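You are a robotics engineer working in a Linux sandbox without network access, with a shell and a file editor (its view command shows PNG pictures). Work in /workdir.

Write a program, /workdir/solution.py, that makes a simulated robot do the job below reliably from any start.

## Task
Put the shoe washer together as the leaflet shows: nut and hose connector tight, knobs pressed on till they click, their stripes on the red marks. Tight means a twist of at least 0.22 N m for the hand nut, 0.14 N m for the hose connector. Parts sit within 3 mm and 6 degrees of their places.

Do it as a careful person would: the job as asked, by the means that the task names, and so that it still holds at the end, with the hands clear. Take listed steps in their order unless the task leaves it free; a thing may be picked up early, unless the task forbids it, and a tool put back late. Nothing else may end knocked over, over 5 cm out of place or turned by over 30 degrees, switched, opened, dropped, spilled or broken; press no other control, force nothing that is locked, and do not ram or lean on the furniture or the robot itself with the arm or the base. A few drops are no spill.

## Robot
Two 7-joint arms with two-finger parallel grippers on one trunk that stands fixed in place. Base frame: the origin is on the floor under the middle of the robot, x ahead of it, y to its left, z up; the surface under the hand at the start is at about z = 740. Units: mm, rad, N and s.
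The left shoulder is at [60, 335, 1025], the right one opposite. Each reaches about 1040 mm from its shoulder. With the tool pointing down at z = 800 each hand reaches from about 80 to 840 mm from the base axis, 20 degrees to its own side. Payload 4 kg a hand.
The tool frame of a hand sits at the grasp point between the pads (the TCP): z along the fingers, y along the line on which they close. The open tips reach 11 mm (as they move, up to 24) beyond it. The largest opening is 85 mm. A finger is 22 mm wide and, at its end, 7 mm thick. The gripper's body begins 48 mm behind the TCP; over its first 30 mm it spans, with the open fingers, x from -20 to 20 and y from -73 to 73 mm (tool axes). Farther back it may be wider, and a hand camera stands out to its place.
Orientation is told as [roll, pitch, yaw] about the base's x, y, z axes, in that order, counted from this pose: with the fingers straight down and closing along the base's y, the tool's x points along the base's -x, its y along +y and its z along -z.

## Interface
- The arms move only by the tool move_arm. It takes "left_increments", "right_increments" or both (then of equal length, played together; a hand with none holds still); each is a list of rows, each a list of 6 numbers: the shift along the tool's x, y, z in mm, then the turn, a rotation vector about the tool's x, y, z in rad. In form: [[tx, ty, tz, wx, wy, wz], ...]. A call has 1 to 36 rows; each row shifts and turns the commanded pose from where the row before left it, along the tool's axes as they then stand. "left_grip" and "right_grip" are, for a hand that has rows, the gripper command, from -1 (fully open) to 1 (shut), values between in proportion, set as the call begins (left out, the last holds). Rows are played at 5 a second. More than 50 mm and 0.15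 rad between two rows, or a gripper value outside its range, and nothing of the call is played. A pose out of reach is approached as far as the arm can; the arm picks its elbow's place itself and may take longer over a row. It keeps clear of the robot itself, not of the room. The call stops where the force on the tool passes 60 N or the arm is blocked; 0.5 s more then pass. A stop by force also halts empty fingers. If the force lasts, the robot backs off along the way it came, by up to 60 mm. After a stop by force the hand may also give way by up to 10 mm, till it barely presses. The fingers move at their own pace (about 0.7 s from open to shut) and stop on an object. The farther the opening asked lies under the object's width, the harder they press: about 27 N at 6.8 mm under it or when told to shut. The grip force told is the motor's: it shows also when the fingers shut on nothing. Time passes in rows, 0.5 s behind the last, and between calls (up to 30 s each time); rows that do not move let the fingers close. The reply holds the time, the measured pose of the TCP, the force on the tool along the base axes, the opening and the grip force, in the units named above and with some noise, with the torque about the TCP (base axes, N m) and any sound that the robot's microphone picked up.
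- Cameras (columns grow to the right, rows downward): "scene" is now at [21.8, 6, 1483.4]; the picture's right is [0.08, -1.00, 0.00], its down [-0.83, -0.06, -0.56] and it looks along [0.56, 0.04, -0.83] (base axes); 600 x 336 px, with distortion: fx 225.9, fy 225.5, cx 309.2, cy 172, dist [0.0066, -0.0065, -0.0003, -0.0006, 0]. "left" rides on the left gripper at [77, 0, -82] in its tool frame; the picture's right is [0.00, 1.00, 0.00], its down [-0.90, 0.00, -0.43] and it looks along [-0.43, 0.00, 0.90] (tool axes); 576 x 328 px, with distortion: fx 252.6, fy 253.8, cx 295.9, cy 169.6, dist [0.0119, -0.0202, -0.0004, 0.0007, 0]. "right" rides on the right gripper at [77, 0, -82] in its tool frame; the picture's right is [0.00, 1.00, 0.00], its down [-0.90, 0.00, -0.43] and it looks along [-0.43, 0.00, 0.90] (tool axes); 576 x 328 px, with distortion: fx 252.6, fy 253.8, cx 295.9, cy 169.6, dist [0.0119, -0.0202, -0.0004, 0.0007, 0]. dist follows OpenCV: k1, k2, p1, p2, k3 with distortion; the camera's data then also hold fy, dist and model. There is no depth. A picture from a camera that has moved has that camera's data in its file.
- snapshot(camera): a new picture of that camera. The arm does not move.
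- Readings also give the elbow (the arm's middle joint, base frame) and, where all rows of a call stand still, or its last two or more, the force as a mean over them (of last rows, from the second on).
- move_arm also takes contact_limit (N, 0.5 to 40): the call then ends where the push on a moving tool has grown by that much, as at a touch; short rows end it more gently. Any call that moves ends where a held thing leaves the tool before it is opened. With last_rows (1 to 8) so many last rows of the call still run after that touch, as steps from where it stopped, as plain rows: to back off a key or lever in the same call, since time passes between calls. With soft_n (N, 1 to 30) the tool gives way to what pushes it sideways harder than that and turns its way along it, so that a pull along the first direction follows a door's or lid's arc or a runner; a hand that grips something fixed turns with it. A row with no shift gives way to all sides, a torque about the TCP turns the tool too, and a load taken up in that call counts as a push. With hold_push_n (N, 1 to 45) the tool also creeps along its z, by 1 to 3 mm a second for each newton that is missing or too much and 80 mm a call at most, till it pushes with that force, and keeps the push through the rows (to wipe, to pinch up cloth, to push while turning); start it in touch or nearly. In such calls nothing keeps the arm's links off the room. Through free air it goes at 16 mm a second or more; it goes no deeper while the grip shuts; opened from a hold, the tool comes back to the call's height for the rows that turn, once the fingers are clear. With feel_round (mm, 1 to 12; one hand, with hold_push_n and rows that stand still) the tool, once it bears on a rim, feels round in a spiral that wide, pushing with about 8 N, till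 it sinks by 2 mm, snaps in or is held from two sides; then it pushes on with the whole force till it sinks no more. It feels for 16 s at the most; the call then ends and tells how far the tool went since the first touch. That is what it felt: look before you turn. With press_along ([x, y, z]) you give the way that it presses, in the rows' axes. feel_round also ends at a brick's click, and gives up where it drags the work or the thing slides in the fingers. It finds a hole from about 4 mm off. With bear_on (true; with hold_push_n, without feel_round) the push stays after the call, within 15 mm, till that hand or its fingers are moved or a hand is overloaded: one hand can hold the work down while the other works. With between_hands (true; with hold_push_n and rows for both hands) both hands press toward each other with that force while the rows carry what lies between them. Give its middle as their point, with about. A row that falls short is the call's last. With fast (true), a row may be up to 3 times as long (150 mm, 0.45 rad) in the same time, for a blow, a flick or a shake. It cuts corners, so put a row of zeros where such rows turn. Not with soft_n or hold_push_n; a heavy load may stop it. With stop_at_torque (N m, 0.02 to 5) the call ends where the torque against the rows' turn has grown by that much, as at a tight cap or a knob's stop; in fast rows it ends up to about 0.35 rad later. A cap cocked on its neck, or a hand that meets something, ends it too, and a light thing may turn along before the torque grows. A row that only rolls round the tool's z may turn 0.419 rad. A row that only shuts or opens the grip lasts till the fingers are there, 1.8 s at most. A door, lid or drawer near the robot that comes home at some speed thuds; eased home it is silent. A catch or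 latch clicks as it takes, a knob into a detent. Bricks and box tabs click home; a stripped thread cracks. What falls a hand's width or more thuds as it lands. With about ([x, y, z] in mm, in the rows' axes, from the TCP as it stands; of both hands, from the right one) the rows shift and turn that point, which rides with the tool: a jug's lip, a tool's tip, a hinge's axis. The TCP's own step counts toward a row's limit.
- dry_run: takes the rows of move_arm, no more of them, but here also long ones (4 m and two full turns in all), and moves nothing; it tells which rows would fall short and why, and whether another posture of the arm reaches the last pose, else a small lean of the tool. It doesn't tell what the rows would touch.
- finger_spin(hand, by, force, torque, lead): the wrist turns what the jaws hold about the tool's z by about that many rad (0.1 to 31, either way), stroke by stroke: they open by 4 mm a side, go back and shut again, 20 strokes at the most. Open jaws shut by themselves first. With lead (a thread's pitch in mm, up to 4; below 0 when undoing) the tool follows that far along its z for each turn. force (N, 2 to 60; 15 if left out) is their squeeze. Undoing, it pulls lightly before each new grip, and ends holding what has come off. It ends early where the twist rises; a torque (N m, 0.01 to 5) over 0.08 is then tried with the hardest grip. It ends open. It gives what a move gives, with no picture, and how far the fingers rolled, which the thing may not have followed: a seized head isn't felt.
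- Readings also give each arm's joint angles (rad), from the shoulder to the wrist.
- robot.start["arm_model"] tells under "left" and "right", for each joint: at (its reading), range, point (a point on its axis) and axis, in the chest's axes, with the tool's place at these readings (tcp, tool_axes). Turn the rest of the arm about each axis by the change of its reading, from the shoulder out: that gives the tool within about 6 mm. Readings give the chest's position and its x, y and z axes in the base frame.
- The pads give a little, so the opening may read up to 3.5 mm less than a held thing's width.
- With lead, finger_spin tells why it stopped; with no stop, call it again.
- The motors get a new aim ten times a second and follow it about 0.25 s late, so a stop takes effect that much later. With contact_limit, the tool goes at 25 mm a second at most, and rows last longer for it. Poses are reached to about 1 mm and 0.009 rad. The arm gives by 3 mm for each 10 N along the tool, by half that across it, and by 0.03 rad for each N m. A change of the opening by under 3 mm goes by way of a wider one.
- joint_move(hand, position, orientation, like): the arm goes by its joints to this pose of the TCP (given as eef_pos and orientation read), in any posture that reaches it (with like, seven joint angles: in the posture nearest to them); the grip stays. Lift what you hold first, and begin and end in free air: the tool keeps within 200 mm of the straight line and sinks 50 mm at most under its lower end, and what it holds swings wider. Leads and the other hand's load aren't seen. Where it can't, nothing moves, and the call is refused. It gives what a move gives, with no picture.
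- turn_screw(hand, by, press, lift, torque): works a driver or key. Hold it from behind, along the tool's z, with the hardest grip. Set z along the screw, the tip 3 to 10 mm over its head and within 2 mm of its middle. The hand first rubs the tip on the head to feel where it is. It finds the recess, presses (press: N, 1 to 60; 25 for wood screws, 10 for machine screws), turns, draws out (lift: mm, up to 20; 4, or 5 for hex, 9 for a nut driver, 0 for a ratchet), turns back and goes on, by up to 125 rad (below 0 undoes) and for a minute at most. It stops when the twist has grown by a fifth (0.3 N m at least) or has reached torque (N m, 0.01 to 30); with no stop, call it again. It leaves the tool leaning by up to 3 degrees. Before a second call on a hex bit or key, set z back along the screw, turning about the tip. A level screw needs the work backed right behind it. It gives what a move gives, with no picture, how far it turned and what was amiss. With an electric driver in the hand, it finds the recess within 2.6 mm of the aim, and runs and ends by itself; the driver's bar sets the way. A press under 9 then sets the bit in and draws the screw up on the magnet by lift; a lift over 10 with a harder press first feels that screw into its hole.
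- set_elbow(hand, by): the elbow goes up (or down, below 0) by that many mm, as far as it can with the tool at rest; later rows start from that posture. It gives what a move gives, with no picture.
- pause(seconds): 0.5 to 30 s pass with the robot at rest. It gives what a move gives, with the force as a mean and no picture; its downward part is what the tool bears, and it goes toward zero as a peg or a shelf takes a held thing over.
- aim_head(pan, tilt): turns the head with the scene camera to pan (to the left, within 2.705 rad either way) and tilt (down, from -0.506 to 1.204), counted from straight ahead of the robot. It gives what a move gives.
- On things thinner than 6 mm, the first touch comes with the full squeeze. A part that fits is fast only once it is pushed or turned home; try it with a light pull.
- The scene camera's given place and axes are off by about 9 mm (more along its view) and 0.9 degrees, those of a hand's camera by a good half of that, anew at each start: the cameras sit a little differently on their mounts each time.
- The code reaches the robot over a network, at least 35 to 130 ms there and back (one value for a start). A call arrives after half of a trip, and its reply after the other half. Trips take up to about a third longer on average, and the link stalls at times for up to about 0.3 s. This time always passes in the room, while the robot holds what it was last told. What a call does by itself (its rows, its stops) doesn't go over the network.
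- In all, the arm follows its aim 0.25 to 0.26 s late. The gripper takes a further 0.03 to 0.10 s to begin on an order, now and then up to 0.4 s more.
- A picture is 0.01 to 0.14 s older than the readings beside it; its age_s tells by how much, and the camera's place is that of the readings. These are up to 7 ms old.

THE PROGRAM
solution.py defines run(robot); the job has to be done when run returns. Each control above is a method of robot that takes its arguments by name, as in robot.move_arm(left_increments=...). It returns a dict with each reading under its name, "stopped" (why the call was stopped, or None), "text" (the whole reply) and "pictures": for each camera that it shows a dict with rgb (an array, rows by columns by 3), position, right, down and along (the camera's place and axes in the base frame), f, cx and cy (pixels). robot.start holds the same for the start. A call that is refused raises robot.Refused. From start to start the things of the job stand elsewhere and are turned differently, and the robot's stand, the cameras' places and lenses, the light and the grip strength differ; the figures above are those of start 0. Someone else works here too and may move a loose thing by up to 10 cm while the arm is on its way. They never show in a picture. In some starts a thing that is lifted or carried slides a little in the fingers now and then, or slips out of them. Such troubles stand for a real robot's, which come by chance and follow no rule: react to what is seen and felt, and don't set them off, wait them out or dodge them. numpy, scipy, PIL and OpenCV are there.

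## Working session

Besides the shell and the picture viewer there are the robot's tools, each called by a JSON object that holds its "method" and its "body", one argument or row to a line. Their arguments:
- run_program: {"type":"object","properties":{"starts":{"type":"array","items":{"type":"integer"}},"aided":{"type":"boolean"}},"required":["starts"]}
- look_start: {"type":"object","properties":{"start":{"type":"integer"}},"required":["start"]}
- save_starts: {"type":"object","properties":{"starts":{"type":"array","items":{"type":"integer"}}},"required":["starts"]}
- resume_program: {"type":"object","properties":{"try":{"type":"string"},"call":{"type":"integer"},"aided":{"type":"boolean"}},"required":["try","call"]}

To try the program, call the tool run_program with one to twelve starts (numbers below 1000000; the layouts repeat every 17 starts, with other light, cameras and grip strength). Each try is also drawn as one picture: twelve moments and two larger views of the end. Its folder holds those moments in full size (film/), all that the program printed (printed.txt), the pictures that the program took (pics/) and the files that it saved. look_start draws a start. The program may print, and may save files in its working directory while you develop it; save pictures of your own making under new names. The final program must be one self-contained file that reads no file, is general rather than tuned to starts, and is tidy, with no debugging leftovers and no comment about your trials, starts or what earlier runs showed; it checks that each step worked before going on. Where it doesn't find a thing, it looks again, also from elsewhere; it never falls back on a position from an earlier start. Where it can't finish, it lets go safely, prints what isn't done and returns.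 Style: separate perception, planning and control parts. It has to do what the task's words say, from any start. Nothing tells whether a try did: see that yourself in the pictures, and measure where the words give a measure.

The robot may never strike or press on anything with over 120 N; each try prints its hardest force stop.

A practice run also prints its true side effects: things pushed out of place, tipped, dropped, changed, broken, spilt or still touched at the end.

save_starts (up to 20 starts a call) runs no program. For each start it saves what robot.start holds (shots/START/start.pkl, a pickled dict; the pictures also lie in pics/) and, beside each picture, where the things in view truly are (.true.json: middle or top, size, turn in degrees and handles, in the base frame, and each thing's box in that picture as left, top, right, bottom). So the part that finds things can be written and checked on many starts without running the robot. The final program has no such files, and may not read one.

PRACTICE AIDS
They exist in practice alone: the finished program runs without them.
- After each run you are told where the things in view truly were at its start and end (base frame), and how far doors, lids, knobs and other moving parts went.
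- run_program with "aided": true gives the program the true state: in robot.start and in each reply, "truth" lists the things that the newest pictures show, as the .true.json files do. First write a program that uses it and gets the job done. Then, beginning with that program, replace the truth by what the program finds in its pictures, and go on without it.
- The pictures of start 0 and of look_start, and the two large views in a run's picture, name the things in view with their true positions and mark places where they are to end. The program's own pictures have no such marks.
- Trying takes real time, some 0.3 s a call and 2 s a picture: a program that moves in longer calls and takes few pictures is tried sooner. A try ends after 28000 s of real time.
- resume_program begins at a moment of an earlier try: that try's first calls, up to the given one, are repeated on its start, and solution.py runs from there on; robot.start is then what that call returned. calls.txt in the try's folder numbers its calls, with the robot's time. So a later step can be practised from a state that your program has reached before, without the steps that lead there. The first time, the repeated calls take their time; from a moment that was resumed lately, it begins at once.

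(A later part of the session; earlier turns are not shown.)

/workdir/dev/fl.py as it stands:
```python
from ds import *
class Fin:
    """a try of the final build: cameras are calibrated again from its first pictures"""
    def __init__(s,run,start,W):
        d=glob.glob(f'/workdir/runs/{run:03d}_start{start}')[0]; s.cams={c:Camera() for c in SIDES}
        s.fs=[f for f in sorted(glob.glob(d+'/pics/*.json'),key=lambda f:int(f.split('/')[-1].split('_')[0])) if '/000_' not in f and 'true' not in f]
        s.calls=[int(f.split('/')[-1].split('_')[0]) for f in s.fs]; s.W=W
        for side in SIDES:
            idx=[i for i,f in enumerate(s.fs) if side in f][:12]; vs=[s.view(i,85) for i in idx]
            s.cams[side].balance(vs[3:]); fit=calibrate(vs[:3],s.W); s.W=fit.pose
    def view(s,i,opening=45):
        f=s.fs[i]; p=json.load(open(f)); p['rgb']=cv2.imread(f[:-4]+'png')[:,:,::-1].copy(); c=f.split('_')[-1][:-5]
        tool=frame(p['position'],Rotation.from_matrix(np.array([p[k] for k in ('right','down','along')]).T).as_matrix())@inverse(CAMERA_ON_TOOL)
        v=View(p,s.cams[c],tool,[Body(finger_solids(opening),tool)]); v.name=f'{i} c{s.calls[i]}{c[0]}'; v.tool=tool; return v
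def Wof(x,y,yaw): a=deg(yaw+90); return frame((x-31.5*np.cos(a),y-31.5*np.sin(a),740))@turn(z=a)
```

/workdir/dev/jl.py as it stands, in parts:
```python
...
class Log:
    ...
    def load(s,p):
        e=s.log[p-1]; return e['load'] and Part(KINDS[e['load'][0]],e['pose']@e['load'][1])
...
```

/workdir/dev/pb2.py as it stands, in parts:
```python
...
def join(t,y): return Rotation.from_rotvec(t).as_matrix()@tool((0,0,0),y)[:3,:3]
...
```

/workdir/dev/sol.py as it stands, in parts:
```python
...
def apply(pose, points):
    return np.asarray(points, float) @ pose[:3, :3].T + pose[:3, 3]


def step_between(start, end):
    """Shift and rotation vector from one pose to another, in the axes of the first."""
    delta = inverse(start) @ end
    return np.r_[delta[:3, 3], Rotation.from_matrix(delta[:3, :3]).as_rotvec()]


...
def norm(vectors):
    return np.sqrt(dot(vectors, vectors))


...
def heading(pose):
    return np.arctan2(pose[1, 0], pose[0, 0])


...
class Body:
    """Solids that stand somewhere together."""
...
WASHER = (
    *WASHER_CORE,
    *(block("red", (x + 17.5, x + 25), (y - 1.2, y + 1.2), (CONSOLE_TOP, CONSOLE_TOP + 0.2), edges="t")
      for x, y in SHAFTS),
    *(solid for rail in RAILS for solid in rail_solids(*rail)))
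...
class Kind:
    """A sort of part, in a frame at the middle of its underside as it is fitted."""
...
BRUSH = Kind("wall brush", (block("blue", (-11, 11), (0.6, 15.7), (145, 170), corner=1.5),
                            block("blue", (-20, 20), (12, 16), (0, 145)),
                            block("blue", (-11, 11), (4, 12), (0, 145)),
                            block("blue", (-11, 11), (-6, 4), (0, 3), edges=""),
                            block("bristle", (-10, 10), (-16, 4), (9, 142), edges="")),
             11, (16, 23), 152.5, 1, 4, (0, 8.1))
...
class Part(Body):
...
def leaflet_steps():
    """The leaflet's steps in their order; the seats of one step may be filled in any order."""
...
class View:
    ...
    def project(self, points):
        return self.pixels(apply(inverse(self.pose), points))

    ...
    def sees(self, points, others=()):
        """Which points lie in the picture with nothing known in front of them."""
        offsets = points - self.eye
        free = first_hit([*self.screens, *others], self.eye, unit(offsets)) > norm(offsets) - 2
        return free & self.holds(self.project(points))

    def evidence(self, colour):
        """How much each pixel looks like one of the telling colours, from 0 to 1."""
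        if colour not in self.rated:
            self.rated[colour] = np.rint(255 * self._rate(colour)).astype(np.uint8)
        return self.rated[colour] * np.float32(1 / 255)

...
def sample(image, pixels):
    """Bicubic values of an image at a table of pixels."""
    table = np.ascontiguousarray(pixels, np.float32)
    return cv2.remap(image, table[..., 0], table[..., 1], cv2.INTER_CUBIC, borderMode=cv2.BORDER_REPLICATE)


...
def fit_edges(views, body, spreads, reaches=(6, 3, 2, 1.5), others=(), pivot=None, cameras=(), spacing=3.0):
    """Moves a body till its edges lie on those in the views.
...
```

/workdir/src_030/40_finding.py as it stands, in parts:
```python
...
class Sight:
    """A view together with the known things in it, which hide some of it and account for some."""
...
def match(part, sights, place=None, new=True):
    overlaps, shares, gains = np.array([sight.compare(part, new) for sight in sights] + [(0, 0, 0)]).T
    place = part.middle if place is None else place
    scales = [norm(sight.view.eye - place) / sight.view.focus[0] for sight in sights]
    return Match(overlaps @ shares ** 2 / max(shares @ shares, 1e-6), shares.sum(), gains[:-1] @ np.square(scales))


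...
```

```bash
cd /workdir; cat src/20_shapes.py; grep -n "def match" -A45 src/40_finding.py
```

```text
# ======================================================================================
# The shapes of the things
# ======================================================================================

# The washer's frame lies on the table under the spindle, with x toward the console.
TUB_INSIDE, TUB_OUTSIDE, TUB_FLOOR, TUB_TOP = 151.7, 156.0, 60.0, 234.0
SPINDLE_SEAT, SPINDLE_TOP, STUD_TOP = 64.0, 209.0, 231.0
RAIL_FOOT, RAIL_LIPS, RAIL_TOP = 84.0, 214.7, 220.5
SLOT_FRONT, SLOT_BACK, SLOT_HALF = 140.0, 146.1, 20.6
CONSOLE_TOP, CONSOLE_SEAT, FITTINGS_TOP = 234.0, 235.0, 246.0
SHAFTS, HOLDER, INLET = ((190.0, 100.0), (190.0, 36.0)), (190.0, -33.0), (190.0, -100.0)
RAILS = tuple((number * np.pi / 4, "green" if number % 4 == 2 else "pale") for number in range(8))


def rail_solids(angle, colour):
    def piece(x, y, top):
        return block(colour, x, y, (TUB_FLOOR, top), spin=angle, edges="t")

    return [piece((SLOT_BACK, TUB_INSIDE), (-24, 24), RAIL_TOP),
            piece((SLOT_FRONT, SLOT_BACK), (SLOT_HALF, 24), RAIL_TOP),
            piece((SLOT_FRONT, SLOT_BACK), (-24, -SLOT_HALF), RAIL_TOP),
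            piece((137, SLOT_FRONT), (13.6, 24), RAIL_LIPS),
            piece((137, SLOT_FRONT), (-24, -13.6), RAIL_LIPS),
            piece((120.2, SLOT_BACK), (-23.8, 23.8), RAIL_FOOT)]


WASHER_CORE = (
    cylinder("casing", TUB_OUTSIDE, (0, TUB_TOP), edges="h", hole=(TUB_INSIDE,) * 3 + (TUB_TOP - TUB_FLOOR + 1,)),
    cylinder("casing", 159, (0, 40), edges=""),
    cylinder("pale", TUB_INSIDE, (TUB_FLOOR - 1, TUB_FLOOR), edges=""),
    block("casing", (158, 222), (-130, 130), (0, CONSOLE_TOP - 3), corner=6, edges=""),
    block("white", (158, 222), (-130, 130), (CONSOLE_TOP - 3, CONSOLE_TOP), corner=6, edges=""),
    cylinder("steel", 22, (TUB_FLOOR, SPINDLE_SEAT), edges="t"),
    Solid("steel", (7.5, 7.5), (SPINDLE_SEAT, SPINDLE_TOP), corner=2.5, edges=""),
    cylinder("steel", 4, (SPINDLE_TOP, STUD_TOP), edges=""),
    *(cylinder("steel", 3, (CONSOLE_TOP, FITTINGS_TOP - 2), at=at, edges="") for at in SHAFTS),
    Solid("pale", (21.5, 21.5), (CONSOLE_TOP, FITTINGS_TOP - 0.3), at=HOLDER, corner=8, hole=(19.3, 19.3, 5, 13),
          edges="th"),
    cylinder("brass", 5.1, (CONSOLE_TOP, FITTINGS_TOP - 0.8), at=INLET, edges="tu"))
WASHER = (
    *WASHER_CORE,
    *(block("red", (x + 17.5, x + 25), (y - 1.2, y + 1.2), (CONSOLE_TOP, CONSOLE_TOP + 0.2), edges="t")
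      for x, y in SHAFTS),
    *(solid for rail in RAILS for solid in rail_solids(*rail)))
WASHER_HULL = (
    *WASHER_CORE,
    *(block(colour, (front, TUB_INSIDE), (-24, 24), (TUB_FLOOR, top), spin=angle)
      for angle, colour in RAILS for front, top in ((137, RAIL_TOP), (120, RAIL_FOOT))))

# The furniture.  The table's frame lies on its top, the leaflet's under the lower edge of its sheet.
TABLE_HEIGHT = 740.0
TABLE = (block("table", (-350, 350), (-600, 600), (-30, 0), edges="t"),)
WALL = (block("wall", (345, 445), (-1500, 1500), (0, 1500)),)
RACK = (block("wood", (-151, 151), (-35, 35), (0, 8), edges="t"),
        block("wood", (-146, 146), (-29, 29), (8, 39), edges=""))
RACK_ON_TABLE = (*RACK, block("table", (-185, 185), (-50, 50), (-1, 0)))
SHEET = (block("print", (0, 300), (-210, 210), (-3, 0), edges="t"),)
SHEET_ON_STAND = shift(z=4.7) @ turn(y=-deg(60))
STAND = (block("print", (0, 197), (-210, 210), (0, 5)), block("print", (100, 190), (-170, 170), (5, 165)))


@dataclass(frozen=True, eq=False)
class Kind:
    """A sort of part, in a frame at the middle of its underside as it is fitted."""
    name: str
    solids: tuple
    patch: float            # radius of the patch of its first solid's colour that it is sought by
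    widths: tuple           # where it is gripped: a diameter, or a block's widths in the headings in turn
    tip_floor: float        # the finger tips stay above this height
    symmetry: int           # how often it is the same in a full turn; 0 for a round part
    facets: int             # the headings, in a full turn, in which it can be gripped
    grip_at: tuple = (0.0, 0.0)

    @property
    def colour(self):
        return self.solids[0].colour

    @property
    def height(self):
        return max(solid.z[1] for solid in self.solids)

    @property
    def is_long(self):
        return self.height > 100

    @property
    def tumbles(self):
        """Whether it is small and stout enough to come to rest on its side or on its head."""
        return not self.is_long and self.patch < self.height * 1.3

    def tipped(self, x=0.0, y=0.0):
        """The pose that turns it about its middle."""
        return shift(z=self.height / 2) @ turn(x, y) @ shift(z=-self.height / 2)

    @cached_property
    def spheres(self):
        """Middles and radii of balls that stand for the part while it is carried."""
        if self.is_long:
            back = max(solid.outer.outline[:, 1].max() for solid in self.solids)
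            return np.array([(x, y, z, 7) for z in np.linspace(7, 140, 8)
                             for x, y in ((-14, back - 6), (14, back - 6), (0, 9 - back))])
        widest = max(self.solids, key=lambda solid: solid.half[0])
        return np.c_[widest.outer.rim(7, 12)[0] * ((1 - 6 / widest.half[0],) * 2 + (1,)),
                     np.full(len(widest.outer.rim(7, 12)[0]), 7)]


def hub(colour, radius):
    return cylinder(colour, radius, (0, 30), hole=(8.5, 8.5, 0, 30), edges="th")


def ring(colour):
    return Kind(f"{colour} brush ring", (hub(colour, 20.1), cylinder(colour, 43, (2, 15), edges="")),
                43, (40,), 18, 4, 12)


DISC = Kind("wash disc", (hub("grey", 22.1), cylinder("grey", 72, (0, 3.2), edges="t"),
                          *(block("grey", (22, 69), (-1.6, 1.6), (3.2, 10.5), spin=number * np.pi / 2, edges="t")
                            for number in range(4))), 72, (44,), 13.5, 4, 12)
RINGS = {colour: ring(colour) for colour in ("black", "orange", "yellow")}
SPACER = Kind("spacer", (cylinder("white", 17, (0, 15.5), hole=(11, 11, 11, 16)),), 17, (34.7,), 3, 0, 24)
NUT = Kind("hand nut", (Solid("red", (21, 21), (0, 18), sides=8), Solid("red", (15, 15), (18, 23), sides=8, edges="")),
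           21, (42,), 3.5, 8, 8)
BRUSH = Kind("wall brush", (block("blue", (-11, 11), (0.6, 15.7), (145, 170), corner=1.5),
                            block("blue", (-20, 20), (12, 16), (0, 145)),
                            block("blue", (-11, 11), (4, 12), (0, 145)),
                            block("blue", (-11, 11), (-6, 4), (0, 3), edges=""),
                            block("bristle", (-10, 10), (-16, 4), (9, 142), edges="")),
             11, (16, 23), 152.5, 1, 4, (0, 8.1))
FILTER = Kind("lint filter", (block("green", (-11, 11), (-4.4, 10.8), (145, 170), corner=1.5),
                              block("green", (-20, 20), (7, 11), (0, 145)),
                              block("green", (-11, 11), (-10.5, 7), (0, 145)),
                              block("mesh", (-9, 9), (-11, -10.5), (6, 139), edges="")),
              11, (16, 23), 152.5, 1, 4, (0, 3.2))
KNOB = Kind("knob", (cylinder("blue", 15.3, (0, 16.6)), cylinder("bore", 3.6, (-0.05, 0), edges="b"),
                     block("white", (4.5, 14.5), (-1.25, 1.25), (16.6, 17.6), edges="t")), 15, (32,), 3, 1, 8)
CUP = Kind("soap cup", (Solid("pink", (18, 18), (1.5, 35.5), corner=5, hole=(15, 15, 3, 33)),
                        Solid("pink", (16.7, 16.7), (0, 1.5), corner=4, edges="b")),
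           19, (36, 42.5, 45.3, 42.5), 17, 4, 16)
CONNECTOR = Kind("hose connector", (cylinder("brass", 14, (0, 13)), cylinder("brass", 7, (13, 33.4), edges="tu"),
                                    cylinder("bore", 4.3, (33.4, 33.5), edges="t")), 14, (28.5,), 2.5, 0, 24)


class Part(Body):
    def __init__(self, kind, pose):
        super().__init__(kind.solids, pose)
        self.kind, self.views = kind, []    # the close views that its pose comes from

    @property
    def middle(self):
        return apply(self.pose, (0, 0, self.kind.height / 2))

    @property
    def is_upright(self):
        return lean(self.pose) < 0.01

    @property
    def is_level(self):
        """Whether it is upright or, being one that tumbles, squarely on its side or its head."""
        return self.is_upright or self.kind.tumbles and abs(wrap(lean(self.pose), np.pi / 2)) < 0.01

    @property
    def above_table(self):
        return self.bounds[0][2] - TABLE_HEIGHT


SPINS = 24      # headings that are tried for a round part


@dataclass(frozen=True, eq=False)
class Seat:
    """Where a part belongs on the washer, and how it gets there."""
    kind: Kind
    pose: np.ndarray
    way: str        # slide, screw, rail, click, set, or rest for a place on the table
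    mouth: float    # height at which the part's underside first meets the washer
    twist: float = 0.0      # of a thread: the twist to tighten it with, in N m
    lead: float = 0.0       # of a thread: its pitch
    travel: float = 0.0     # of a thread: how far above the seat it takes hold

    @property
    def entry(self):
        """How far above its seat the part is when it first meets the washer."""
        return self.mouth - self.pose[2, 3]

    @property
    def goals(self):
        """The part's poses at the seat, in all the headings that will do."""
        count = {"screw": SPINS, "rest": 1}.get(self.way, self.kind.symmetry or SPINS)
        return np.array([turned(self.pose, 2 * np.pi * number / count) for number in range(count)])


def rail_seats(kind, colour):
    plate = kind.solids[1].middle[1]
    across = shift((SLOT_FRONT + SLOT_BACK) / 2 - plate, 0, RAIL_FOOT) @ turn(z=-np.pi / 2)
    return [Seat(kind, turn(z=angle) @ across, "rail", TUB_TOP) for angle, rail in RAILS if rail == colour]


def leaflet_steps():
    """The leaflet's steps in their order; the seats of one step may be filled in any order."""
    steps, height = [], SPINDLE_SEAT
    for kind in (DISC, RINGS["black"], SPACER, RINGS["orange"], SPACER, RINGS["yellow"]):
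        steps.append([Seat(kind, shift(z=height), "slide", STUD_TOP)])
        height += np.ceil(kind.height)
    return [*steps,
            [Seat(NUT, shift(z=height), "screw", STUD_TOP, twist=0.36, lead=1.25, travel=7.5)],
            rail_seats(BRUSH, "pale"),
            rail_seats(FILTER, "green"),
            [Seat(KNOB, shift(*at, CONSOLE_SEAT), "click", FITTINGS_TOP) for at in SHAFTS],
            [Seat(CUP, shift(*HOLDER, CONSOLE_SEAT), "set", FITTINGS_TOP)],
            [Seat(CONNECTOR, shift(*INLET, CONSOLE_SEAT), "screw", FITTINGS_TOP, twist=0.26, lead=1.5, travel=5.0)]]


# The hand, in the tool's frame.
FULL_OPENING, PAD_HALF = 85.0, 11.0


def finger_base(opening):
    """y and z of the joint that carries a finger; the fingers reach farther as they close."""
    y = opening / 2 + 7.5
    return y, np.sqrt(57.15 ** 2 - (y - 12.7) ** 2) - 80


def finger_tip(opening):
    return finger_base(opening)[1] + 47.5


@lru_cache
def hand_spheres(opening):
    """Middles and radii of balls that fill the hand and the wrist."""
    (y, z), tip, half = finger_base(opening), finger_tip(opening), opening / 2
    finger = [(x, half + 3.5, tip - 3.5, 3.5) for x in (-7.5, 0, 7.5)]
    finger += [(x, half + 6.5, tip - back, 6.5) for x in (-4.5, 4.5) for back in (11, 21, 31, 41)]
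    finger += [(x, *np.add((y, z), share * np.subtract((12.7, -80), (y, z))), 8)
               for x in (-12, 12) for share in (0, 0.3)]
    finger += [(0, *np.add((y + 10, z - 2), share * np.subtract((57, -76), (y + 10, z - 2))), 14)
               for share in (0, 0.33, 0.67, 1)]
    body = [(x, y, -56, 9) for x in (-12, 12) for y in (-34, -17, 0, 17, 34)] + [(0, y, -82, 24) for y in (-28, 0, 28)]
    body += [(0, 0, -back, 42) for back in (120, 150, 180)] + [(0, 0, -back, 52) for back in (220, 265, 310)]
    body += [(-43, 0, -92, 17), (-43, 0, -110, 17), (80, 0, -98, 24), (55, 0, -113, 15)]
    body += [(58, y, -153, 28) for y in (-25, 0, 25)]
    return np.vstack([finger, np.multiply(finger, (1, -1, 1, 1)), body])


@lru_cache
def finger_solids(opening):
    """Blocks that cover the fingers as the hand's own camera sees them."""
    (y, z), tip, half = finger_base(opening), finger_tip(opening), opening / 2
    pieces = ((12, (half - 0.5, half + 14), (z, tip + 1)), (15, (half + 2, y + 26), (z - 20, z + 12)),
              (21, (y / 2 - 2, 75), (-82, z + 2)))
    return tuple(block("finger", (-depth, depth), np.multiply(sign, across), along)
                 for sign in (-1, 1) for depth, across, along in pieces)
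108:def match(part, sights, place=None, new=True):
109-    overlaps, shares, gains = np.array([sight.compare(part, new) for sight in sights] + [(0, 0, 0)]).T
110-    place = part.middle if place is None else place
111-    scales = [norm(sight.view.eye - place) / sight.view.focus[0] for sight in sights]
112-    return Match(overlaps @ shares ** 2 / max(shares @ shares, 1e-6), shares.sum(), gains[:-1] @ np.square(scales))
113-
114-
115-@lru_cache
116-class Skin:
117-    """Points all over a shape, by which many poses of it are weighed against pictures at once."""
118-
119-    def __init__(self, solids, count=330):
120-        body, corners = Body(solids, np.eye(4)), corners_of(solids)
121-        self.middle, size = (corners.min(0) + corners.max(0)) / 2, np.ptp(corners, axis=0)
122-        steps = np.arange(120) + 0.5
123-        height, around = 1 - steps / 60, np.c_[np.cos(2.4 * steps), np.sin(2.4 * steps)]
124-        self.outlooks = np.c_[np.sqrt(1 - height ** 2)[:, None] * around, height]
125-        eyes = self.middle + self.outlooks * max(600, 1.5 * norm(size))
126-        found = []
127-        for eye in eyes[::3]:
128-            rays = unit(self.middle + size * CHANCE.uniform(-0.5, 0.5, (250, 3)) - eye)
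129-            depth, index, normals = body.cast(eye, rays)
130-            found.append(np.c_[eye + rays * np.where(index < 0, 0, depth)[:, None], normals, index][index >= 0])
131-        found = CHANCE.permutation(np.vstack(found))
132-        found = found[np.isin([solids[int(index)].colour for index in found[:, 6]], TELLING)]
133-        for spacing in norm(size) * 0.02 * 1.1 ** np.arange(30):
134-            cells = np.c_[found[:, :3] // spacing, np.round(found[:, 3:6] * 0.71)]
135-            chosen = found[np.unique(cells, axis=0, return_index=True)[1]]
136-            if len(chosen) <= count:
137-                break
138-        self.points, self.normals = chosen[:, :3], chosen[:, 3:6]
139-        self.colours = np.array([solids[int(index)].colour for index in chosen[:, 6]])
140-        self.shown = np.array([body.cast(eye, unit(self.points - eye))[0] > norm(self.points - eye) - 1
141-                               for eye in eyes])
142-        self.worth = np.where(self.colours == self.colours[np.argmin(chosen[:, 6])], 4, 2) / len(chosen)
143-
144-    def scores(self, poses, sights, place):
145-        """Each pose's silhouette, summed over the sights' gains; `place` is where the poses are about."""
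146-        points = self.points @ poses[:, :3, :3].transpose(0, 2, 1) + poses[:, None, :3, 3]
147-        total = np.zeros(len(poses))
148-        for sight in sights:
149-            eyes = np.einsum("nji,nj->ni", poses[:, :3, :3], sight.view.eye - poses[:, :3, 3])
150-            offsets = eyes - self.middle
151-            facing = np.maximum(eyes @ self.normals.T - dot(self.points, self.normals), 0)
152-            shown = self.shown[np.argmax(offsets @ self.outlooks.T, axis=1)] * facing * self.worth
153-            for colour in set(self.colours):
```

```bash
cd /workdir; cat src/75_fitting.py
```

```text
# ======================================================================================
# Control: putting a held part in
# ======================================================================================

LINE_UP = 6.0   # a part is lined up this far above its place, which allows for its having slid in the fingers
# Shifts and turns to try in turn when a part meets the rim of its place.
NUDGES = [nudge((x, y, 0, 0, 0, angle)) for x, y, angle in (
    (0, 0, 0), (0.9, 0, 0.05), (-0.9, 0, -0.05), (0, 0.9, -0.05), (0, -0.9, 0.05),
    (1.4, 1.4, 0), (-1.4, -1.4, 0), (-1.4, 1.4, 0), (1.4, -1.4, 0))]


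class Site:
    """A held part's way into its seat.  Heights are those of the part above the seat."""

    def __init__(self, hand, washer, placing):
        self.hand, self.seat, self.drop = hand, placing.seat, placing.drop
        self.home, self.hold, self.width = washer @ placing.goal, hand.load.pose, hand.opening
        self.offset = np.eye(4)

    def tool(self, height, offset=None):
        return raised(self.home @ (self.offset if offset is None else offset), height) @ inverse(self.hold)

    @property
    def height(self):
        return (self.hand.pose @ self.hold - self.home)[2, 3]

    @property
    def push(self):
        """The force on the part's underside, in the seat's axes; across a long part the torque tells it best."""
        lever = self.hand.pose[:3, :3] @ self.hold[:3, 3] / 1000
        return (self.hand.force + 2 * np.cross(self.hand.torque, lever) / (lever @ lever)) / 3 @ self.home[:3, :3]

    def give_way(self, rate):
        """Shifts the way in to the side that the hand is pushed to, by `rate` mm for each N."""
        self.offset = shift(*self.hand.force * (rate, rate, 0) @ self.home[:3, :3]) @ self.offset

    def line_up(self, height, offset):
        """Holds the part at a height over the seat; from lower down it is first drawn straight up."""
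        self.offset = offset
        if self.height < height - 3:
            self.hand.go(raised(self.hand.aim, height - self.height), 20)
        self.hand.settle(self.tool(height), self.hold[:3, 3])

    def lower(self, height, force):
        """Lowers the part to a height or till it pushes with a force; True for the latter."""
        touched = self.hand.go(self.tool(height), 12, still=2, touching=True, contact_limit=force)
        note("lower", None, to=height, at=self.height, touched=touched, F=self.hand.force, M=self.hand.torque, off=step_between(self.home, self.hand.pose @ self.hold) * (1, 1, 1, 57, 57, 57))  #DEBUG
        return touched

    def meet(self, height):
        """Lowers the part till it bears lightly on something; True if that is below a height."""
        return any(self.lower(-8, 3) and self.height < height for _ in range(2))

    def grip_anew(self, height):
        """Lets go of a part that is borne by its seat, and grips it as one that stands at a height."""
        hand, load = self.hand, self.hand.load
        hand.go(self.tool(self.height), touching=True)
        hand.let_go()
        hand.go(self.tool(height), still=1)
        hand.grip(0)
        hand.load = load
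        note("gripped anew", None, at=self.height, w=hand.opening, F=hand.force)  #DEBUG


def slide_on(site):
    """Threads a part on the spindle and takes it down as far as the hand can go."""
    square = SPINDLE_TOP - site.seat.pose[2, 3]
    turns = [turn(z=angle) for angle in (0.25, -0.25, 0.5, -0.5, 0.78)] if site.seat.kind.symmetry else []
    for offset in (*NUDGES[:5], *turns, *NUDGES[5:]):
        site.line_up(site.seat.entry + LINE_UP, offset)
        for _ in range(4):
            if not site.lower(site.drop - 1, 6) or site.height < site.drop + 3:
                return True
            if site.height > square - 6:
                break
            site.give_way(0.15)
        else:
            return site.height < MOST_DROP
    return False


def set_in_holder(site):
    """Lowers a part into a holder till it stands."""
    for offset in NUDGES:
        site.line_up(site.seat.entry + LINE_UP, offset)
        if site.meet(site.seat.entry - 4):
            return True
    return False


def set_on_table(site):
    site.line_up(15, np.eye(4))
    site.lower(-10, 3)
    return True


def press_on(site):
    """Presses a knob on its shaft till it clicks, or else holds against a light pull."""
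    hand = site.hand

    def clicked():
        return "snap" in hand.heard or "click" in hand.heard

    for offset in NUDGES:
        site.line_up(site.seat.entry + LINE_UP, offset @ turn(z=-heading(offset)))
        hand.heard = ""
        site.lower(-3, 9)
        if site.height > 7 and not clicked():
            continue
        for _ in range(3):
            if not clicked() and site.height < -1.5:    # it has ridden up in the fingers
                site.grip_anew(2)
            if not clicked():
                site.lower(-10, 12)
        pressed = site.height
        hand.go(site.tool(pressed), touching=True)
        if clicked():
            return True
        if hand.go(site.tool(pressed + 5), 3, touching=True, contact_limit=2.5) and site.height < pressed + 3:
            return True
    return False


def rail_offset(kind, out, along, skew, lead):
    """A plate shifted outward and along the wall, and turned off it about its leading edge."""
    edge = shift(-20 * lead, kind.solids[1].middle[1])
    return shift(-along * lead, out) @ edge @ turn(z=-skew * lead) @ inverse(edge)


def lay_against_rail(site, height, lead, more):
    """Swings a plate over a rail's lips, edge first, till it bears lightly on the slot's back and side.

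    Gives how much farther out than expected the back was felt, or None if it wasn't.
    """
    hand, kind = site.hand, site.seat.kind
    way = ((-2, -2.5 - more, 0.21), (0.5, -2.5 - more, 0.21), (0.5, -0.5, 0.21), (0.5, 1.8 + more, 0.21),
           (0.5, 1.8 + more, 0.14), (1, 1.8 + more, 0.07), (1, 1.8 + more, 0), (2, 1.5 + more, 0))
    hand.follow([site.tool(height, rail_offset(kind, *step, lead)) for step in way], still=2, touching=True)
    out, felt = 2.0, False
    for _ in range(3):
        inward = -site.push[1]
        felt = felt or inward > 0.3
        note("laid", None, out=out, push=site.push, F=hand.force, M=hand.torque)  #DEBUG
        if 0.5 < inward < 2.2:
            break
        out += 1.5 if inward < 1 else -1.0
        hand.go(site.tool(height, rail_offset(kind, out, 1.5 + more, 0, lead)), still=2, touching=True)
    site.offset = rail_offset(kind, out - 0.5, 1 + more, 0, lead)
    return out - 2 if felt else None


def held_by_lips(site):
    """Tries with a light pull toward the spindle whether a plate that is down in a rail is behind its lips."""
    hand, height = site.hand, site.height
    hand.go(site.tool(height + 3), still=1, touching=True)
    held = hand.go(site.tool(height + 3, shift(y=-5.5) @ site.offset), 0.7, touching=True, contact_limit=2)
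    note("pull", None, held=held, F=hand.force @ site.home[:3, :3], off=step_between(site.home, hand.pose @ site.hold)[:3], start=site.offset[:2, 3])  #DEBUG
    hand.go(site.tool(height), still=1, touching=True)
    return held


def slot_in(site):
    """Slides a plate into its rail.

    The slot has next to no play, but its back and sides stand higher than its lips.  So the plate is
    brought over the lips, laid against back and side, and only then lowered.
    """
    gate = RAIL_TOP - 2.3 - RAIL_FOOT
    for lead, more in ((1, 0), (-1, 1.5), (1, 1.5), (-1, 0.8)):
        site.line_up(gate + 10, rail_offset(site.seat.kind, -4 - more, -2.5 - more, 0.21, lead))
        if site.lower(gate, 3):
            gate = site.height + 3 if more else gate    # on the lips already: it has slid in the fingers
            continue
        farther = lay_against_rail(site, gate, lead, more)
        if farther is None:     # it has tipped in the fingers
            return False
        if site.lower(gate - 11, 5):
            continue
        site.offset = shift(y=farther / 2)
        if site.lower(gate - 35, 6) or site.push[1] < -3.3:
            continue
        for _ in range(4):
            site.offset = site.offset @ turn(z=0.1 * site.hand.torque[2])
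            if not site.lower(-3, 7) or site.height < 7:
                return (site.height < 3 or site.meet(7)) and held_by_lips(site)
            site.give_way(0.12)
    return False


class Thread:
    """Turns a part on a thread, stroke by stroke, about the upright through it."""

    def __init__(self, site, room):
        self.site, self.hand = site, site.hand
        self.height, self.angle = max(site.height - 0.5, 0), 0.0
        self.low, self.high = (self._free_angle(room, way) for way in (-1, 1))

    def tool(self, angle, height):
        return self.site.tool(height, self.site.offset @ turn(z=angle))

    def _free_angle(self, room, way):
        """How far the hand can turn one way, with the part both up and down."""
        angles = way * np.arange(0.1, 2.5, 0.1)
        poses = np.array([[self.tool(angle, height) for height in (self.height, 0)] for angle in angles])
        rolls = room.arm.roll(poses[:, 0])
        free = (room.arm.strain(poses).max(1) < 0.9) & (room.clearance(poses).min(1) > 1)
        free &= abs(np.diff(rolls, prepend=room.arm.roll(self.tool(0, 0)))) < 1
        count = int(np.cumprod(free).sum())
        while count > 4 and not self.hand.can_follow(poses[:count, 0]):
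            count = count * 2 // 3
        return angles[max(count, 4) - 1]

    def _turn_to(self, end, pace, lead, **options):
        """Turns by `pace` a row and sinks by `lead` a turn; True if a limit stopped it."""
        def height(angle):
            return max(0, self.height + lead * (angle - self.angle) / (2 * np.pi))

        angles = np.linspace(self.angle, end, int(abs(end - self.angle) / pace) + 2)[1:]
        stopped = self.hand.follow([self.tool(angle, height(angle)) for angle in angles], touching=True, **options)
        if stopped:
            middle = (self.angle + end) / 2
            end = middle + heading(self.hand.pose @ inverse(self.tool(middle, 0)))
        self.height, self.angle = height(end), end
        return stopped

    def twist(self):
        """The twist with which the part resists being turned home, in N m."""
        arm = (self.hand.pose - self.site.home)[:3, 3] / 1000
        return (self.hand.torque + np.cross(arm, self.hand.force))[2]

    def stroke(self):
        """Turns to the end of the hand's range; True if the part began to resist."""
        return self._turn_to(self.low, 0.14, self.site.seat.lead, stop_at_torque=0.1)

    def regrip(self):
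        """Lets go, turns back by whole facets of the part, and grips again."""
        facet = 2 * np.pi / self.site.seat.kind.facets
        self.site.give_way(0.1)
        self.hand.let_go()
        self._turn_to(self.angle + max((self.high - self.angle) // facet, 1) * facet, 0.3, 0, still=1, fast=True)
        self.hand.aim = self.hand.pose
        self.hand.go(self.tool(self.angle, self.height))
        self.hand.grip(0)

    def tighten(self):
        """Turns on by small steps; True once the twist that is wanted is reached."""
        seat, twist = self.site.seat, 0.0
        while self.angle > self.low - 0.05:
            self._turn_to(self.angle - (0.1 if twist < 0.5 * seat.twist else 0.05), 0.14, seat.lead, still=1)
            twist = self.twist()
            note("tighten", None, angle=self.angle, z=self.site.height, twist=twist, F=self.hand.force)  #DEBUG
            if seat.twist < twist < seat.twist + 0.08:
                self.hand.follow([], still=1, touching=True)
                twist = (twist + self.twist()) / 2
                note("again", None, twist=twist)  #DEBUG
            if twist > seat.twist:
                return True
            if twist < 0.06:
                break
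        return False


def screw_home(site, room):
    """Turns a part that is on its thread till it is tight; True if it got so."""
    hand = site.hand
    thread, hand.load = Thread(site, room), None
    left = 2 * np.pi * (2 + 1.5 * site.seat.travel / site.seat.lead)
    note("thread", None, low=thread.low, high=thread.high, height=thread.height)  #DEBUG
    while left > 0 and hand.opening > site.width - 6:
        start = thread.angle
        resisted = thread.stroke()
        note("stroke", None, resisted=resisted, angle=thread.angle, height=thread.height, z=site.height, F=hand.force, M=hand.torque, w=hand.opening)  #DEBUG
        if resisted and thread.tighten():
            return True
        left -= max(start - thread.angle, 0.5)
        if thread.angle < thread.low + 0.3:
            thread.regrip()
    return False


def set_on_thread(site):
    """Lowers a part over its stud till it bears on the thread."""
    for offset in NUDGES:
        site.line_up(site.seat.entry + LINE_UP, offset)
        if site.meet(site.seat.entry - 2.5):
            return True
    return False


FITTINGS = {"slide": slide_on, "screw": set_on_thread, "rail": slot_in, "click": press_on, "set": set_in_holder,
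            "rest": set_on_table}
```

```bash
cd /workdir; ls runs/030_start300; ls runs/030_start300/pics | head -8; grep -n "class Sight" -A62 src/40_finding.py; cat dev/ds.py | head -60; ls /tmp/F3*.pkl; nproc
```

```text
calls.txt
film
film.png
pics
printed.txt
solution.py
000_left.json
000_left.png
000_right.json
000_right.png
000_scene.json
000_scene.png
012_left.json
012_left.png
14:class Sight:
15-    """A view together with the known things in it, which hide some of it and account for some."""
16-
17-    def __init__(self, view, bodies=()):
18-        self.view, self.rays = view, view.rays(view.grid)
19-        self.depth = np.full(view.grid.shape[:2], 1e5, np.float32)
20-        self.known, self._gains = {}, {}
21-        for body in (*view.screens, *bodies):
22-            self.add(body)
23-
24-    def add(self, body):
25-        depth, index, _ = (part.reshape(*self.depth.shape, -1) for part in body.cast(self.view.eye, self.rays))
26-        index = np.where(depth < self.depth[..., None], index, -1)[..., 0]
27-        self.depth, self._gains = np.minimum(self.depth, depth[..., 0], dtype=np.float32), {}
28-        colours = np.array([solid.colour for solid in body.solids] + [""])[index]
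29-        for colour in set(colours[index >= 0]):
30-            covered = ndimage.binary_dilation(index >= 0 if isinstance(body, Part) else colours == colour)
31-            if colour in BLUISH:
32-                covered &= self.view.evidence("deep blue")[1::3, 1::3] < 0.5
33-            for alike in (colour, *LOOKS_LIKE.get(colour, ())):
34-                self.known[alike] = self.accounted(alike) | covered
35-
36-    def at(self, table, pixels):
37-        """Entries of a table over the view's grid at pixels."""
38-        cells = np.clip(pixels // 3, 0, np.array(table.shape[::-1]) - 1).astype(int)
39-        return table[cells[..., 1], cells[..., 0]]
40-
41-    def accounted(self, colour):
42-        """The cells of the grid in which known things would account for a colour."""
43-        return self.known.get(colour, np.zeros(self.depth.shape, bool))
44-
45-    def gain(self, colour):
46-        """Down to -1 where the picture lacks a colour; up to 1 where it has it and nothing known accounts for that."""
47-        if colour not in self._gains:
48-            gain = 2 * self.view.evidence(colour) - 1
49-            cells = self.accounted(colour).astype(np.uint8)
50-            accounted = cv2.resize(cells, gain.shape[::-1], interpolation=cv2.INTER_NEAREST)
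51-            self._gains[colour] = np.where(accounted, np.minimum(gain, 0), gain)
52-        return self._gains[colour]
53-
54-    def votes(self, colour, points):
55-        """The gain at each point of a table of points; 0 where it can't be seen."""
56-        local = apply(inverse(self.view.pose), points).astype(np.float32)
57-        pixels = self.view.pixels(local)
58-        gains = cv2.remap(self.gain(colour), pixels[..., 0], pixels[..., 1], cv2.INTER_LINEAR)
59-        return gains * (self.at(self.depth, pixels) > norm(local) - 8)
60-
61-    def patches(self, kind):
62-        """Rays to the patches of about a part's size and colour that nothing known accounts for."""
63-        shape = self.depth.shape[::-1]
64-        gain = cv2.resize(np.maximum(self.gain(kind.colour), 0), shape, interpolation=cv2.INTER_AREA)
65-        width = 0.6 * kind.patch * self.view.focus[0] / 3 / (self.view.eye[2] - TABLE_HEIGHT)
66-        contrast = cv2.GaussianBlur(gain, (0, 0), width) - cv2.GaussianBlur(gain, (0, 0), 2.5 * width)
67-        peaks = (contrast == ndimage.maximum_filter(contrast, int(3 * width) | 3)) & (contrast > 0.1)
68-        return self.rays[peaks.ravel()], self.depth[peaks]
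69-
70-    def compare(self, part, new):
71-        """A part's outline against the patch of its colour: overlap, share in sight and area gained.
72-
73-        For a `new` part, what known things account for doesn't count.
74-        """
75-        view, colour = self.view, part.kind.colour
76-        distance = norm(part.middle - view.eye)
from dv import *
import re
def sdir(n): return glob.glob(f'/workdir/runs/01[01]_start{n}')[0]
def survey(n):
    cams={c:Camera() for c in ('left','right','scene')}; log=pickle.load(open(sdir(n)+'/log.pkl','rb')); out=[]
    fs=[f for f in sorted(glob.glob(sdir(n)+'/pics/*.json')) if '/000_' not in f and 'true' not in f]
    for f,(tag,side,pose,opening,told) in zip(fs,log):
        p=json.load(open(f)); p['rgb']=cv2.imread(f[:-4]+'png')[:,:,::-1].copy()
        v=View(p,cams[side],pose,[Body(finger_solids(round(opening)),pose)]); v.name=f'{len(out)}{side[0]}'; v.side=side; v.tag=tag; v.tool=pose; out.append(v)
    return out,cams
def truth(n):
    T=[]
    for c in ('scene','left','right'):
        for t in json.load(open(f'/workdir/shots/{n}/pics/000_{c}.true.json'))['things']:
            if not any(u['name']==t['name'] and u['centre']==t['centre'] for u in T): T.append(t)
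    return T
def washer_truth(n):
    T=[t for t in truth(n) if t['name']=='shoe washer'][0]; a=deg(T['yaw']+90)
    return frame((T['centre'][0]-31.5*np.cos(a),T['centre'][1]-31.5*np.sin(a),740))@turn(z=a)
def show(vs,s=1,cols=3,gain=1.2): grid([overlay(v,[],'all',s,gain) for v in vs],cols)
np.set_printoptions(precision=2,suppress=True,linewidth=200)
def calibrated(n):
    vs,cams=survey(n); W,c=pickle.load(open('/workdir/dev/cal.pkl','rb'))[n]
    for s in SIDES: cams[s].cast,cams[s].mount,cams[s].level=c[s].cast,c[s].mount,c[s].level
    return vs,cams,W
def mosaic(vs,W,z=740,res=1.5,rx=(-330,560),ry=(-750,800),others=()):
    c=W[:3,3]; X,Y=np.meshgrid(np.arange(rx[1],rx[0],-res),np.arange(ry[1],ry[0],-res),indexing='ij'); P=np.stack([X+c[0],Y+c[1],X*0+z],-1)
    best=np.full(X.shape,1e9); im=np.zeros(X.shape+(3,),np.float32)
    for v in vs:
        px=v.project(P); d=norm((P-v.eye)[...,:2]); ok=v.holds(px)&~((px[...,1]>215)&(abs(px[...,0]-296)>85))&(d<best)
        im[ok]=sample(v.rgb,px)[ok]; best[ok]=d[ok]
    im=np.clip(255*(np.maximum(im[...,::-1],0)/255)**(1/1.3),0,255).astype(np.uint8).copy()
    T=lambda p:(int(round((ry[1]-(p[1]-c[1]))/res)),int(round((rx[1]-(p[0]-c[0]))/res)))
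    for x in range(-300,rx[1],100):
        for y in range(-700,ry[1],100): cv2.circle(im,T(c+(x,y,0)),1,(255,0,255),-1)
        cv2.putText(im,str(x),T(c+(x,ry[1],0)),0,.4,(0,255,255))
    for y in range(-700,ry[1],100): cv2.putText(im,str(y),T(c+(rx[0]+5,y+15,0)),0,.4,(0,255,255))
    return im,T
def starts(n,cams):
    st=pickle.load(open(f'/workdir/shots/{n}/start.pkl','rb'))
    class R: start=st
    out=[]
    for s in SIDES:
        h=Hand(R,s); out.append(View(st['pictures'][s],cams[s],h.pose,[Body(finger_solids(85),h.pose)]))
    return out
def evid(v,colours,s=1):
    pal={'white':(255,255,255),'grey':(128,128,128),'black':(255,0,255),'blue':(255,80,0),'green':(0,255,0),'table':(0,70,0),'pale':(255,255,0),'red':(0,0,255),'pink':(160,120,255),'wood':(0,80,160),'orange':(0,140,255),'yellow':(0,255,255),'brass':(0,200,200)}
    im=np.zeros(v.rgb.shape,np.float32)
    for c in colours: e=v.evidence(c)[...,None]; im=im*(1-e)+e*np.array(pal[c])
    return cv2.resize(im.astype(np.uint8),None,fx=s,fy=s)
NAMES={'spindle spacer':'spacer'}
def truths(n):
    txt=open(sdir(n)+'/printed.txt').read(); T=truth(n); return T
ORDER=((BRUSH,6),(FILTER,2),(RINGS['black'],1),(RINGS['orange'],1),(RINGS['yellow'],1),(DISC,1),(NUT,1),(CUP,1),(CONNECTOR,1),(KNOB,2),(SPACER,2))
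KINDS={k.name:k for k,_ in ORDER}
def world(n):
    vs,cams,W=calibrated(n); table,F=pickle.load(open('/workdir/dev/fur.pkl','rb'))[n][2:]
    parts=[Part(KINDS[k],p) for k,p in pickle.load(open('/workdir/dev/parts.pkl','rb')).get(n,[])]
    return vs,W,table,F,parts
def crops(vs,c,bodies,r=110,size=300,maxn=8):
/tmp/F300.pkl
/tmp/F302.pkl
2
```

```bash
cd /workdir; sed -n 1,13p src/40_finding.py; sed -n 76,112p src/40_finding.py; cd dev; export OMP_NUM_THREADS=1 OPENBLAS_NUM_THREADS=1; cat > r1.py <<'E'
from fl import *
import sys
def tabs(kind): return Kind(kind.name,kind.solids[:1],11,kind.widths,0,1,4)
def nums(F,seat,views,filled):
    W=F.W; part=Part(seat.kind,W@seat.pose); bodies=[Body(WASHER,W),*[Part(s.kind,W@s.pose) for s in filled if s is not seat]]
    fit=fit_edges(views,part,(1,1,2,1e-5,1e-5,0.1),(4,2,1.5),bodies)
    ag=match(Part(seat.kind,fit.pose),[Sight(v,bodies) for v in views],new=False)
    tab=Body(seat.kind.solids[:1],part.pose)
    ft=fit_edges(views,tab,(1,1,2,1e-5,1e-5,0.1),(4,2,1.5),[*bodies,Body(seat.kind.solids[1:],part.pose)])
    top=apply(fit.pose,[(x,y,170) for x in (-7,-3,0,3,7) for y in seat.kind.grip_at[1]+np.array([-4,0,4])])
    ev=[]
    for v in views:
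        s=v.sees(top,bodies)
        px=v.project(top)[s]
        if len(px)>5:
            t=sample(v.tint,px[None])[0].mean(0)-v.camera.cast
            ev.append(f"({sample(v.evidence('deep blue' if seat.kind is BRUSH else 'green'),px[None]).mean():.2f} {sample(v.evidence(seat.kind.colour),px[None]).mean():.2f} h{np.degrees(np.arctan2(t[1],t[0]))%360:.0f} s{norm(t):.2f})")
    e=step_between(part.pose,fit.pose)
    return f"{seat.kind.name[:6]} {np.degrees(heading(seat.pose))+90:4.0f} sh {fit.share:.2f} ov {ag.overlap:.2f} e {e[:3]} | tab sh {ft.share:.2f} | "+' '.join(ev)
steps=leaflet_steps(); allseats=[s for st in steps for s in st]; rails=steps[7]+steps[8]
if __name__=='__main__':
  for n in (300,302):
    F=pickle.load(open(f'/tmp/F{n}.pkl','rb')); print(n,len(F.fs))
    if n==302:
        for idx in ([95,96,97],[0,1,2]):
            vs=[F.view(i,85) for i in idx]
            for s in rails: print(idx,nums(F,s,vs,allseats if idx[0] else []))
    else:
        for idx in ([115],[115,116,117],[116],[117],[0,1,2]):
            vs=[F.view(i,30 if i==115 else 85) for i in idx]
            for s in (rails[-2:] if idx[0] else rails): print(idx,nums(F,s,vs,allseats[:15] if idx[0] else []))
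E
time python3 r1.py
```

```text
# ======================================================================================
# Perception: finding things
# ======================================================================================

CHANCE = np.random.default_rng(0)
BLUISH = ("casing", "pale", "steel")
# Colours that a surface of another colour may be taken for.
LOOKS_LIKE = {**{colour: (*SHADES,) for colour in (*SHADES, "mesh", "wall")},
              **{colour: (*SHADES, "blue") for colour in BLUISH},
              "wood": ("orange", "brass", "pink", "grey", "bristle"), "orange": ("brass", "wood", "pink"),
              "yellow": ("brass",), "red": ("pink",), "blue": ("black", "bristle"), "print": TELLING, "finger": TELLING}


        distance = norm(part.middle - view.eye)
        corners, margin = view.project(part.corners()), 7 * view.focus[0] / distance
        low, high = corners.min(0) - margin, corners.max(0) + margin
        if np.any(high < 0) or np.any(low > view.size) or np.any(high - low > 1500):
            return 0.0, 0.0, 0.0
        stride = max(1.0, np.sqrt(np.prod(high - low) / 4000))
        pixels = np.stack(np.meshgrid(*(np.arange(*ends, stride) for ends in zip(low, high))), -1)
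        hits = part.cast(view.eye, view.rays(pixels))
        depth, index, normals = (table.reshape(*pixels.shape[:2], -1) for table in hits)
        depth, index = depth[..., 0], index[..., 0]
        own = np.array([solid.colour == colour for solid in part.solids] + [False])[index] * 1.0
        if colour == "white":
            own *= ramp(normals[..., 2], -0.1, 0.6)     # white sides are as dim as the table
        halo = (ndimage.distance_transform_edt(index < 0) * stride < margin) & (index < 0)
        free = view.holds(pixels) & (self.at(self.depth, pixels) > np.minimum(depth, distance) - 8)
        shown = free & ~(self.at(self.accounted(colour), pixels) & (halo | new))
        found = sample(view.evidence(colour), pixels).clip(0, 1)
        joint = np.sum(own * shown) + np.sum(halo * found * np.where(shown, 1, 0.3 * free))
        gain = np.sum(own * free * sample(self.gain(colour), pixels))
        for number, solid in enumerate(part.solids):
            if solid.colour != colour and solid.colour in TELLING:
                gain += np.sum(sample(self.gain(solid.colour), pixels)[free & (index == number)])
        return np.sum(own * shown * found) / max(joint, 1), np.sum(own * shown) / max(own.sum(), 1), gain * stride ** 2


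@dataclass
class Match:
    overlap: float      # of a part's outline and the patch of its colour, from 0 to 1
    views: float        # how many full views of it the sights add up to
    gain: float         # rises with each pixel that the pose accounts for, to compare poses by


def match(part, sights, place=None, new=True):
    overlaps, shares, gains = np.array([sight.compare(part, new) for sight in sights] + [(0, 0, 0)]).T
    place = part.middle if place is None else place
    scales = [norm(sight.view.eye - place) / sight.view.focus[0] for sight in sights]
    return Match(overlaps @ shares ** 2 / max(shares @ shares, 1e-6), shares.sum(), gains[:-1] @ np.square(scales))
300 194
[115] lint f   90 sh 0.89 ov 0.31 e [-0.33  0.23  0.19] | tab sh 0.89 | (0.19 0.19 h219 s0.42)
[115] lint f  270 sh 0.78 ov 0.91 e [-0.29  0.32  1.03] | tab sh 0.89 | (1.00 1.00 h217 s0.82)
[115, 116, 117] lint f   90 sh 0.72 ov 0.32 e [ 1.41 -1.27  0.39] | tab sh 0.78 | (0.02 0.02 h219 s0.39) (-0.00 -0.00 h220 s0.34) (1.00 1.00 h218 s0.77)
[115, 116, 117] lint f  270 sh 0.81 ov 0.91 e [-0.24  0.45  0.68] | tab sh 0.91 | (1.00 1.00 h217 s0.82)
[116] lint f   90 sh 0.70 ov 0.28 e [-0.13 -0.31 -0.05] | tab sh 0.86 | (0.07 0.07 h220 s0.36)
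[116] lint f  270 sh 0.50 ov 0.71 e [ 0.11 -0.01  0.  ] | tab sh 0.00 | 
[117] lint f   90 sh 0.96 ov 0.53 e [ 1.41 -0.75  1.31] | tab sh 0.98 | (1.00 1.00 h218 s0.77)
[117] lint f  270 sh 0.90 ov 0.91 e [-0.22 -0.03 -0.17] | tab sh 1.00 | 
[0, 1, 2] wall b    0 sh 0.44 ov 0.72 e [-0.03 -0.34 -1.35] | tab sh 0.20 | (0.00 0.77 h154 s0.27)
[0, 1, 2] wall b   45 sh 0.34 ov 0.72 e [0.83 0.17 0.42] | tab sh 0.37 | (0.00 0.69 h155 s0.29) (0.00 0.80 h154 s0.36)
[0, 1, 2] wall b  135 sh 0.27 ov 0.70 e [-0.03 -0.47 -1.69] | tab sh 0.46 | (0.00 0.20 h175 s0.11)
[0, 1, 2] wall b  180 sh 0.41 ov 0.63 e [-0.59  0.27  1.49] | tab sh 0.28 | (0.00 0.06 h187 s0.09) (0.00 0.00 h227 s0.11)
[0, 1, 2] wall b  225 sh 0.47 ov 0.71 e [ 1.79  0.78 -1.88] | tab sh 0.17 | (0.00 1.00 h156 s0.33) (0.00 -0.00 h189 s0.07)
[0, 1, 2] wall b  -45 sh 0.37 ov 0.58 e [-0.07  1.09 -1.14] | tab sh 0.36 | (0.00 0.00 h178 s0.09) (0.00 -0.00 h221 s0.19) (0.00 -0.00 h180 s0.09)
[0, 1, 2] lint f   90 sh 0.30 ov 0.70 e [ 0.03  0.48 -1.22] | tab sh 0.37 | (0.93 0.93 h213 s0.91) (0.00 0.00 h210 s0.14)
[0, 1, 2] lint f  270 sh 0.41 ov 0.50 e [ 1.2  -0.72 -1.62] | tab sh 0.32 | (0.38 0.38 h209 s0.58) (0.00 0.00 h278 s0.24)
302 98
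[95, 96, 97] wall b    0 sh 0.73 ov 0.83 e [ 0.12 -0.31  0.49] | tab sh 0.80 | (0.68 1.00 h125 s0.35) (0.66 1.00 h141 s0.75) (0.85 1.00 h139 s0.68)
[95, 96, 97] wall b   45 sh 0.72 ov 0.84 e [-0.18 -0.59  1.01] | tab sh 0.84 | (1.00 1.00 h132 s0.47) (0.68 1.00 h141 s0.74) (1.00 1.00 h137 s0.61)
[95, 96, 97] wall b  135 sh 0.41 ov 0.66 e [ 0.09 -0.35  0.82] | tab sh 0.53 | (0.00 0.00 h356 s0.25) (0.00 1.00 h147 s0.38)
[95, 96, 97] wall b  180 sh 0.62 ov 0.81 e [ 0.94 -0.48  0.53] | tab sh 0.88 | (1.00 1.00 h132 s0.74)
[95, 96, 97] wall b  225 sh 0.80 ov 0.88 e [-1.26 -1.38  2.58] | tab sh 0.82 | (1.00 1.00 h132 s0.76)
[95, 96, 97] wall b  -45 sh 0.74 ov 0.80 e [ 0.32 -0.79  1.27] | tab sh 0.69 | (1.00 1.00 h130 s0.44) (0.72 1.00 h125 s0.36) (0.96 1.00 h137 s0.67)
[95, 96, 97] lint f   90 sh 0.63 ov 0.87 e [-0.45 -0.73  0.72] | tab sh 0.83 | (1.00 1.00 h219 s0.82) (1.00 1.00 h218 s0.90) (0.99 0.99 h219 s0.62)
[95, 96, 97] lint f  270 sh 0.71 ov 0.81 e [ 1.49 -1.    1.74] | tab sh 0.77 | (1.00 1.00 h220 s0.71) (1.00 1.00 h221 s0.65) (1.00 1.00 h217 s0.89)
[0, 1, 2] wall b    0 sh 0.41 ov 0.57 e [-0.98  0.2   0.81] | tab sh 0.30 | (0.00 0.00 h304 s0.04) (0.00 0.04 h179 s0.07)
[0, 1, 2] wall b   45 sh 0.46 ov 0.65 e [-0.09 -0.04 -1.6 ] | tab sh 0.40 | (0.00 1.00 h155 s0.33) (0.00 0.95 h153 s0.33)
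[0, 1, 2] wall b  135 sh 0.36 ov 0.64 e [-0.11  0.57 -0.29] | tab sh 0.38 | (0.00 0.01 h178 s0.07) (0.00 0.01 h182 s0.07)
[0, 1, 2] wall b  180 sh 0.42 ov 0.79 e [ 1.03  0.6  -0.09] | tab sh 0.31 | (0.00 0.84 h157 s0.31)
[0, 1, 2] wall b  225 sh 0.49 ov 0.72 e [ 0.41  0.21 -3.62] | tab sh 0.47 | (0.00 0.98 h153 s0.36) (0.00 0.00 h279 s0.17)
[0, 1, 2] wall b  -45 sh 0.38 ov 0.65 e [-0.47 -0.01 -1.73] | tab sh 0.38 | (0.00 0.00 h230 s0.20)
[0, 1, 2] lint f   90 sh 0.33 ov 0.59 e [ 1.56 -0.37  1.18] | tab sh 0.46 | (1.00 1.00 h212 s0.98) (0.94 0.94 h213 s0.92)
[0, 1, 2] lint f  270 sh 0.33 ov 0.68 e [ 0.53  0.58 -0.22] | tab sh 0.27 | (0.11 0.11 h217 s0.17) (0.00 0.00 h290 s0.28) (0.00 0.00 h291 s0.28)
real	0m8.797s
user	0m8.223s
sys	0m0.600s
```

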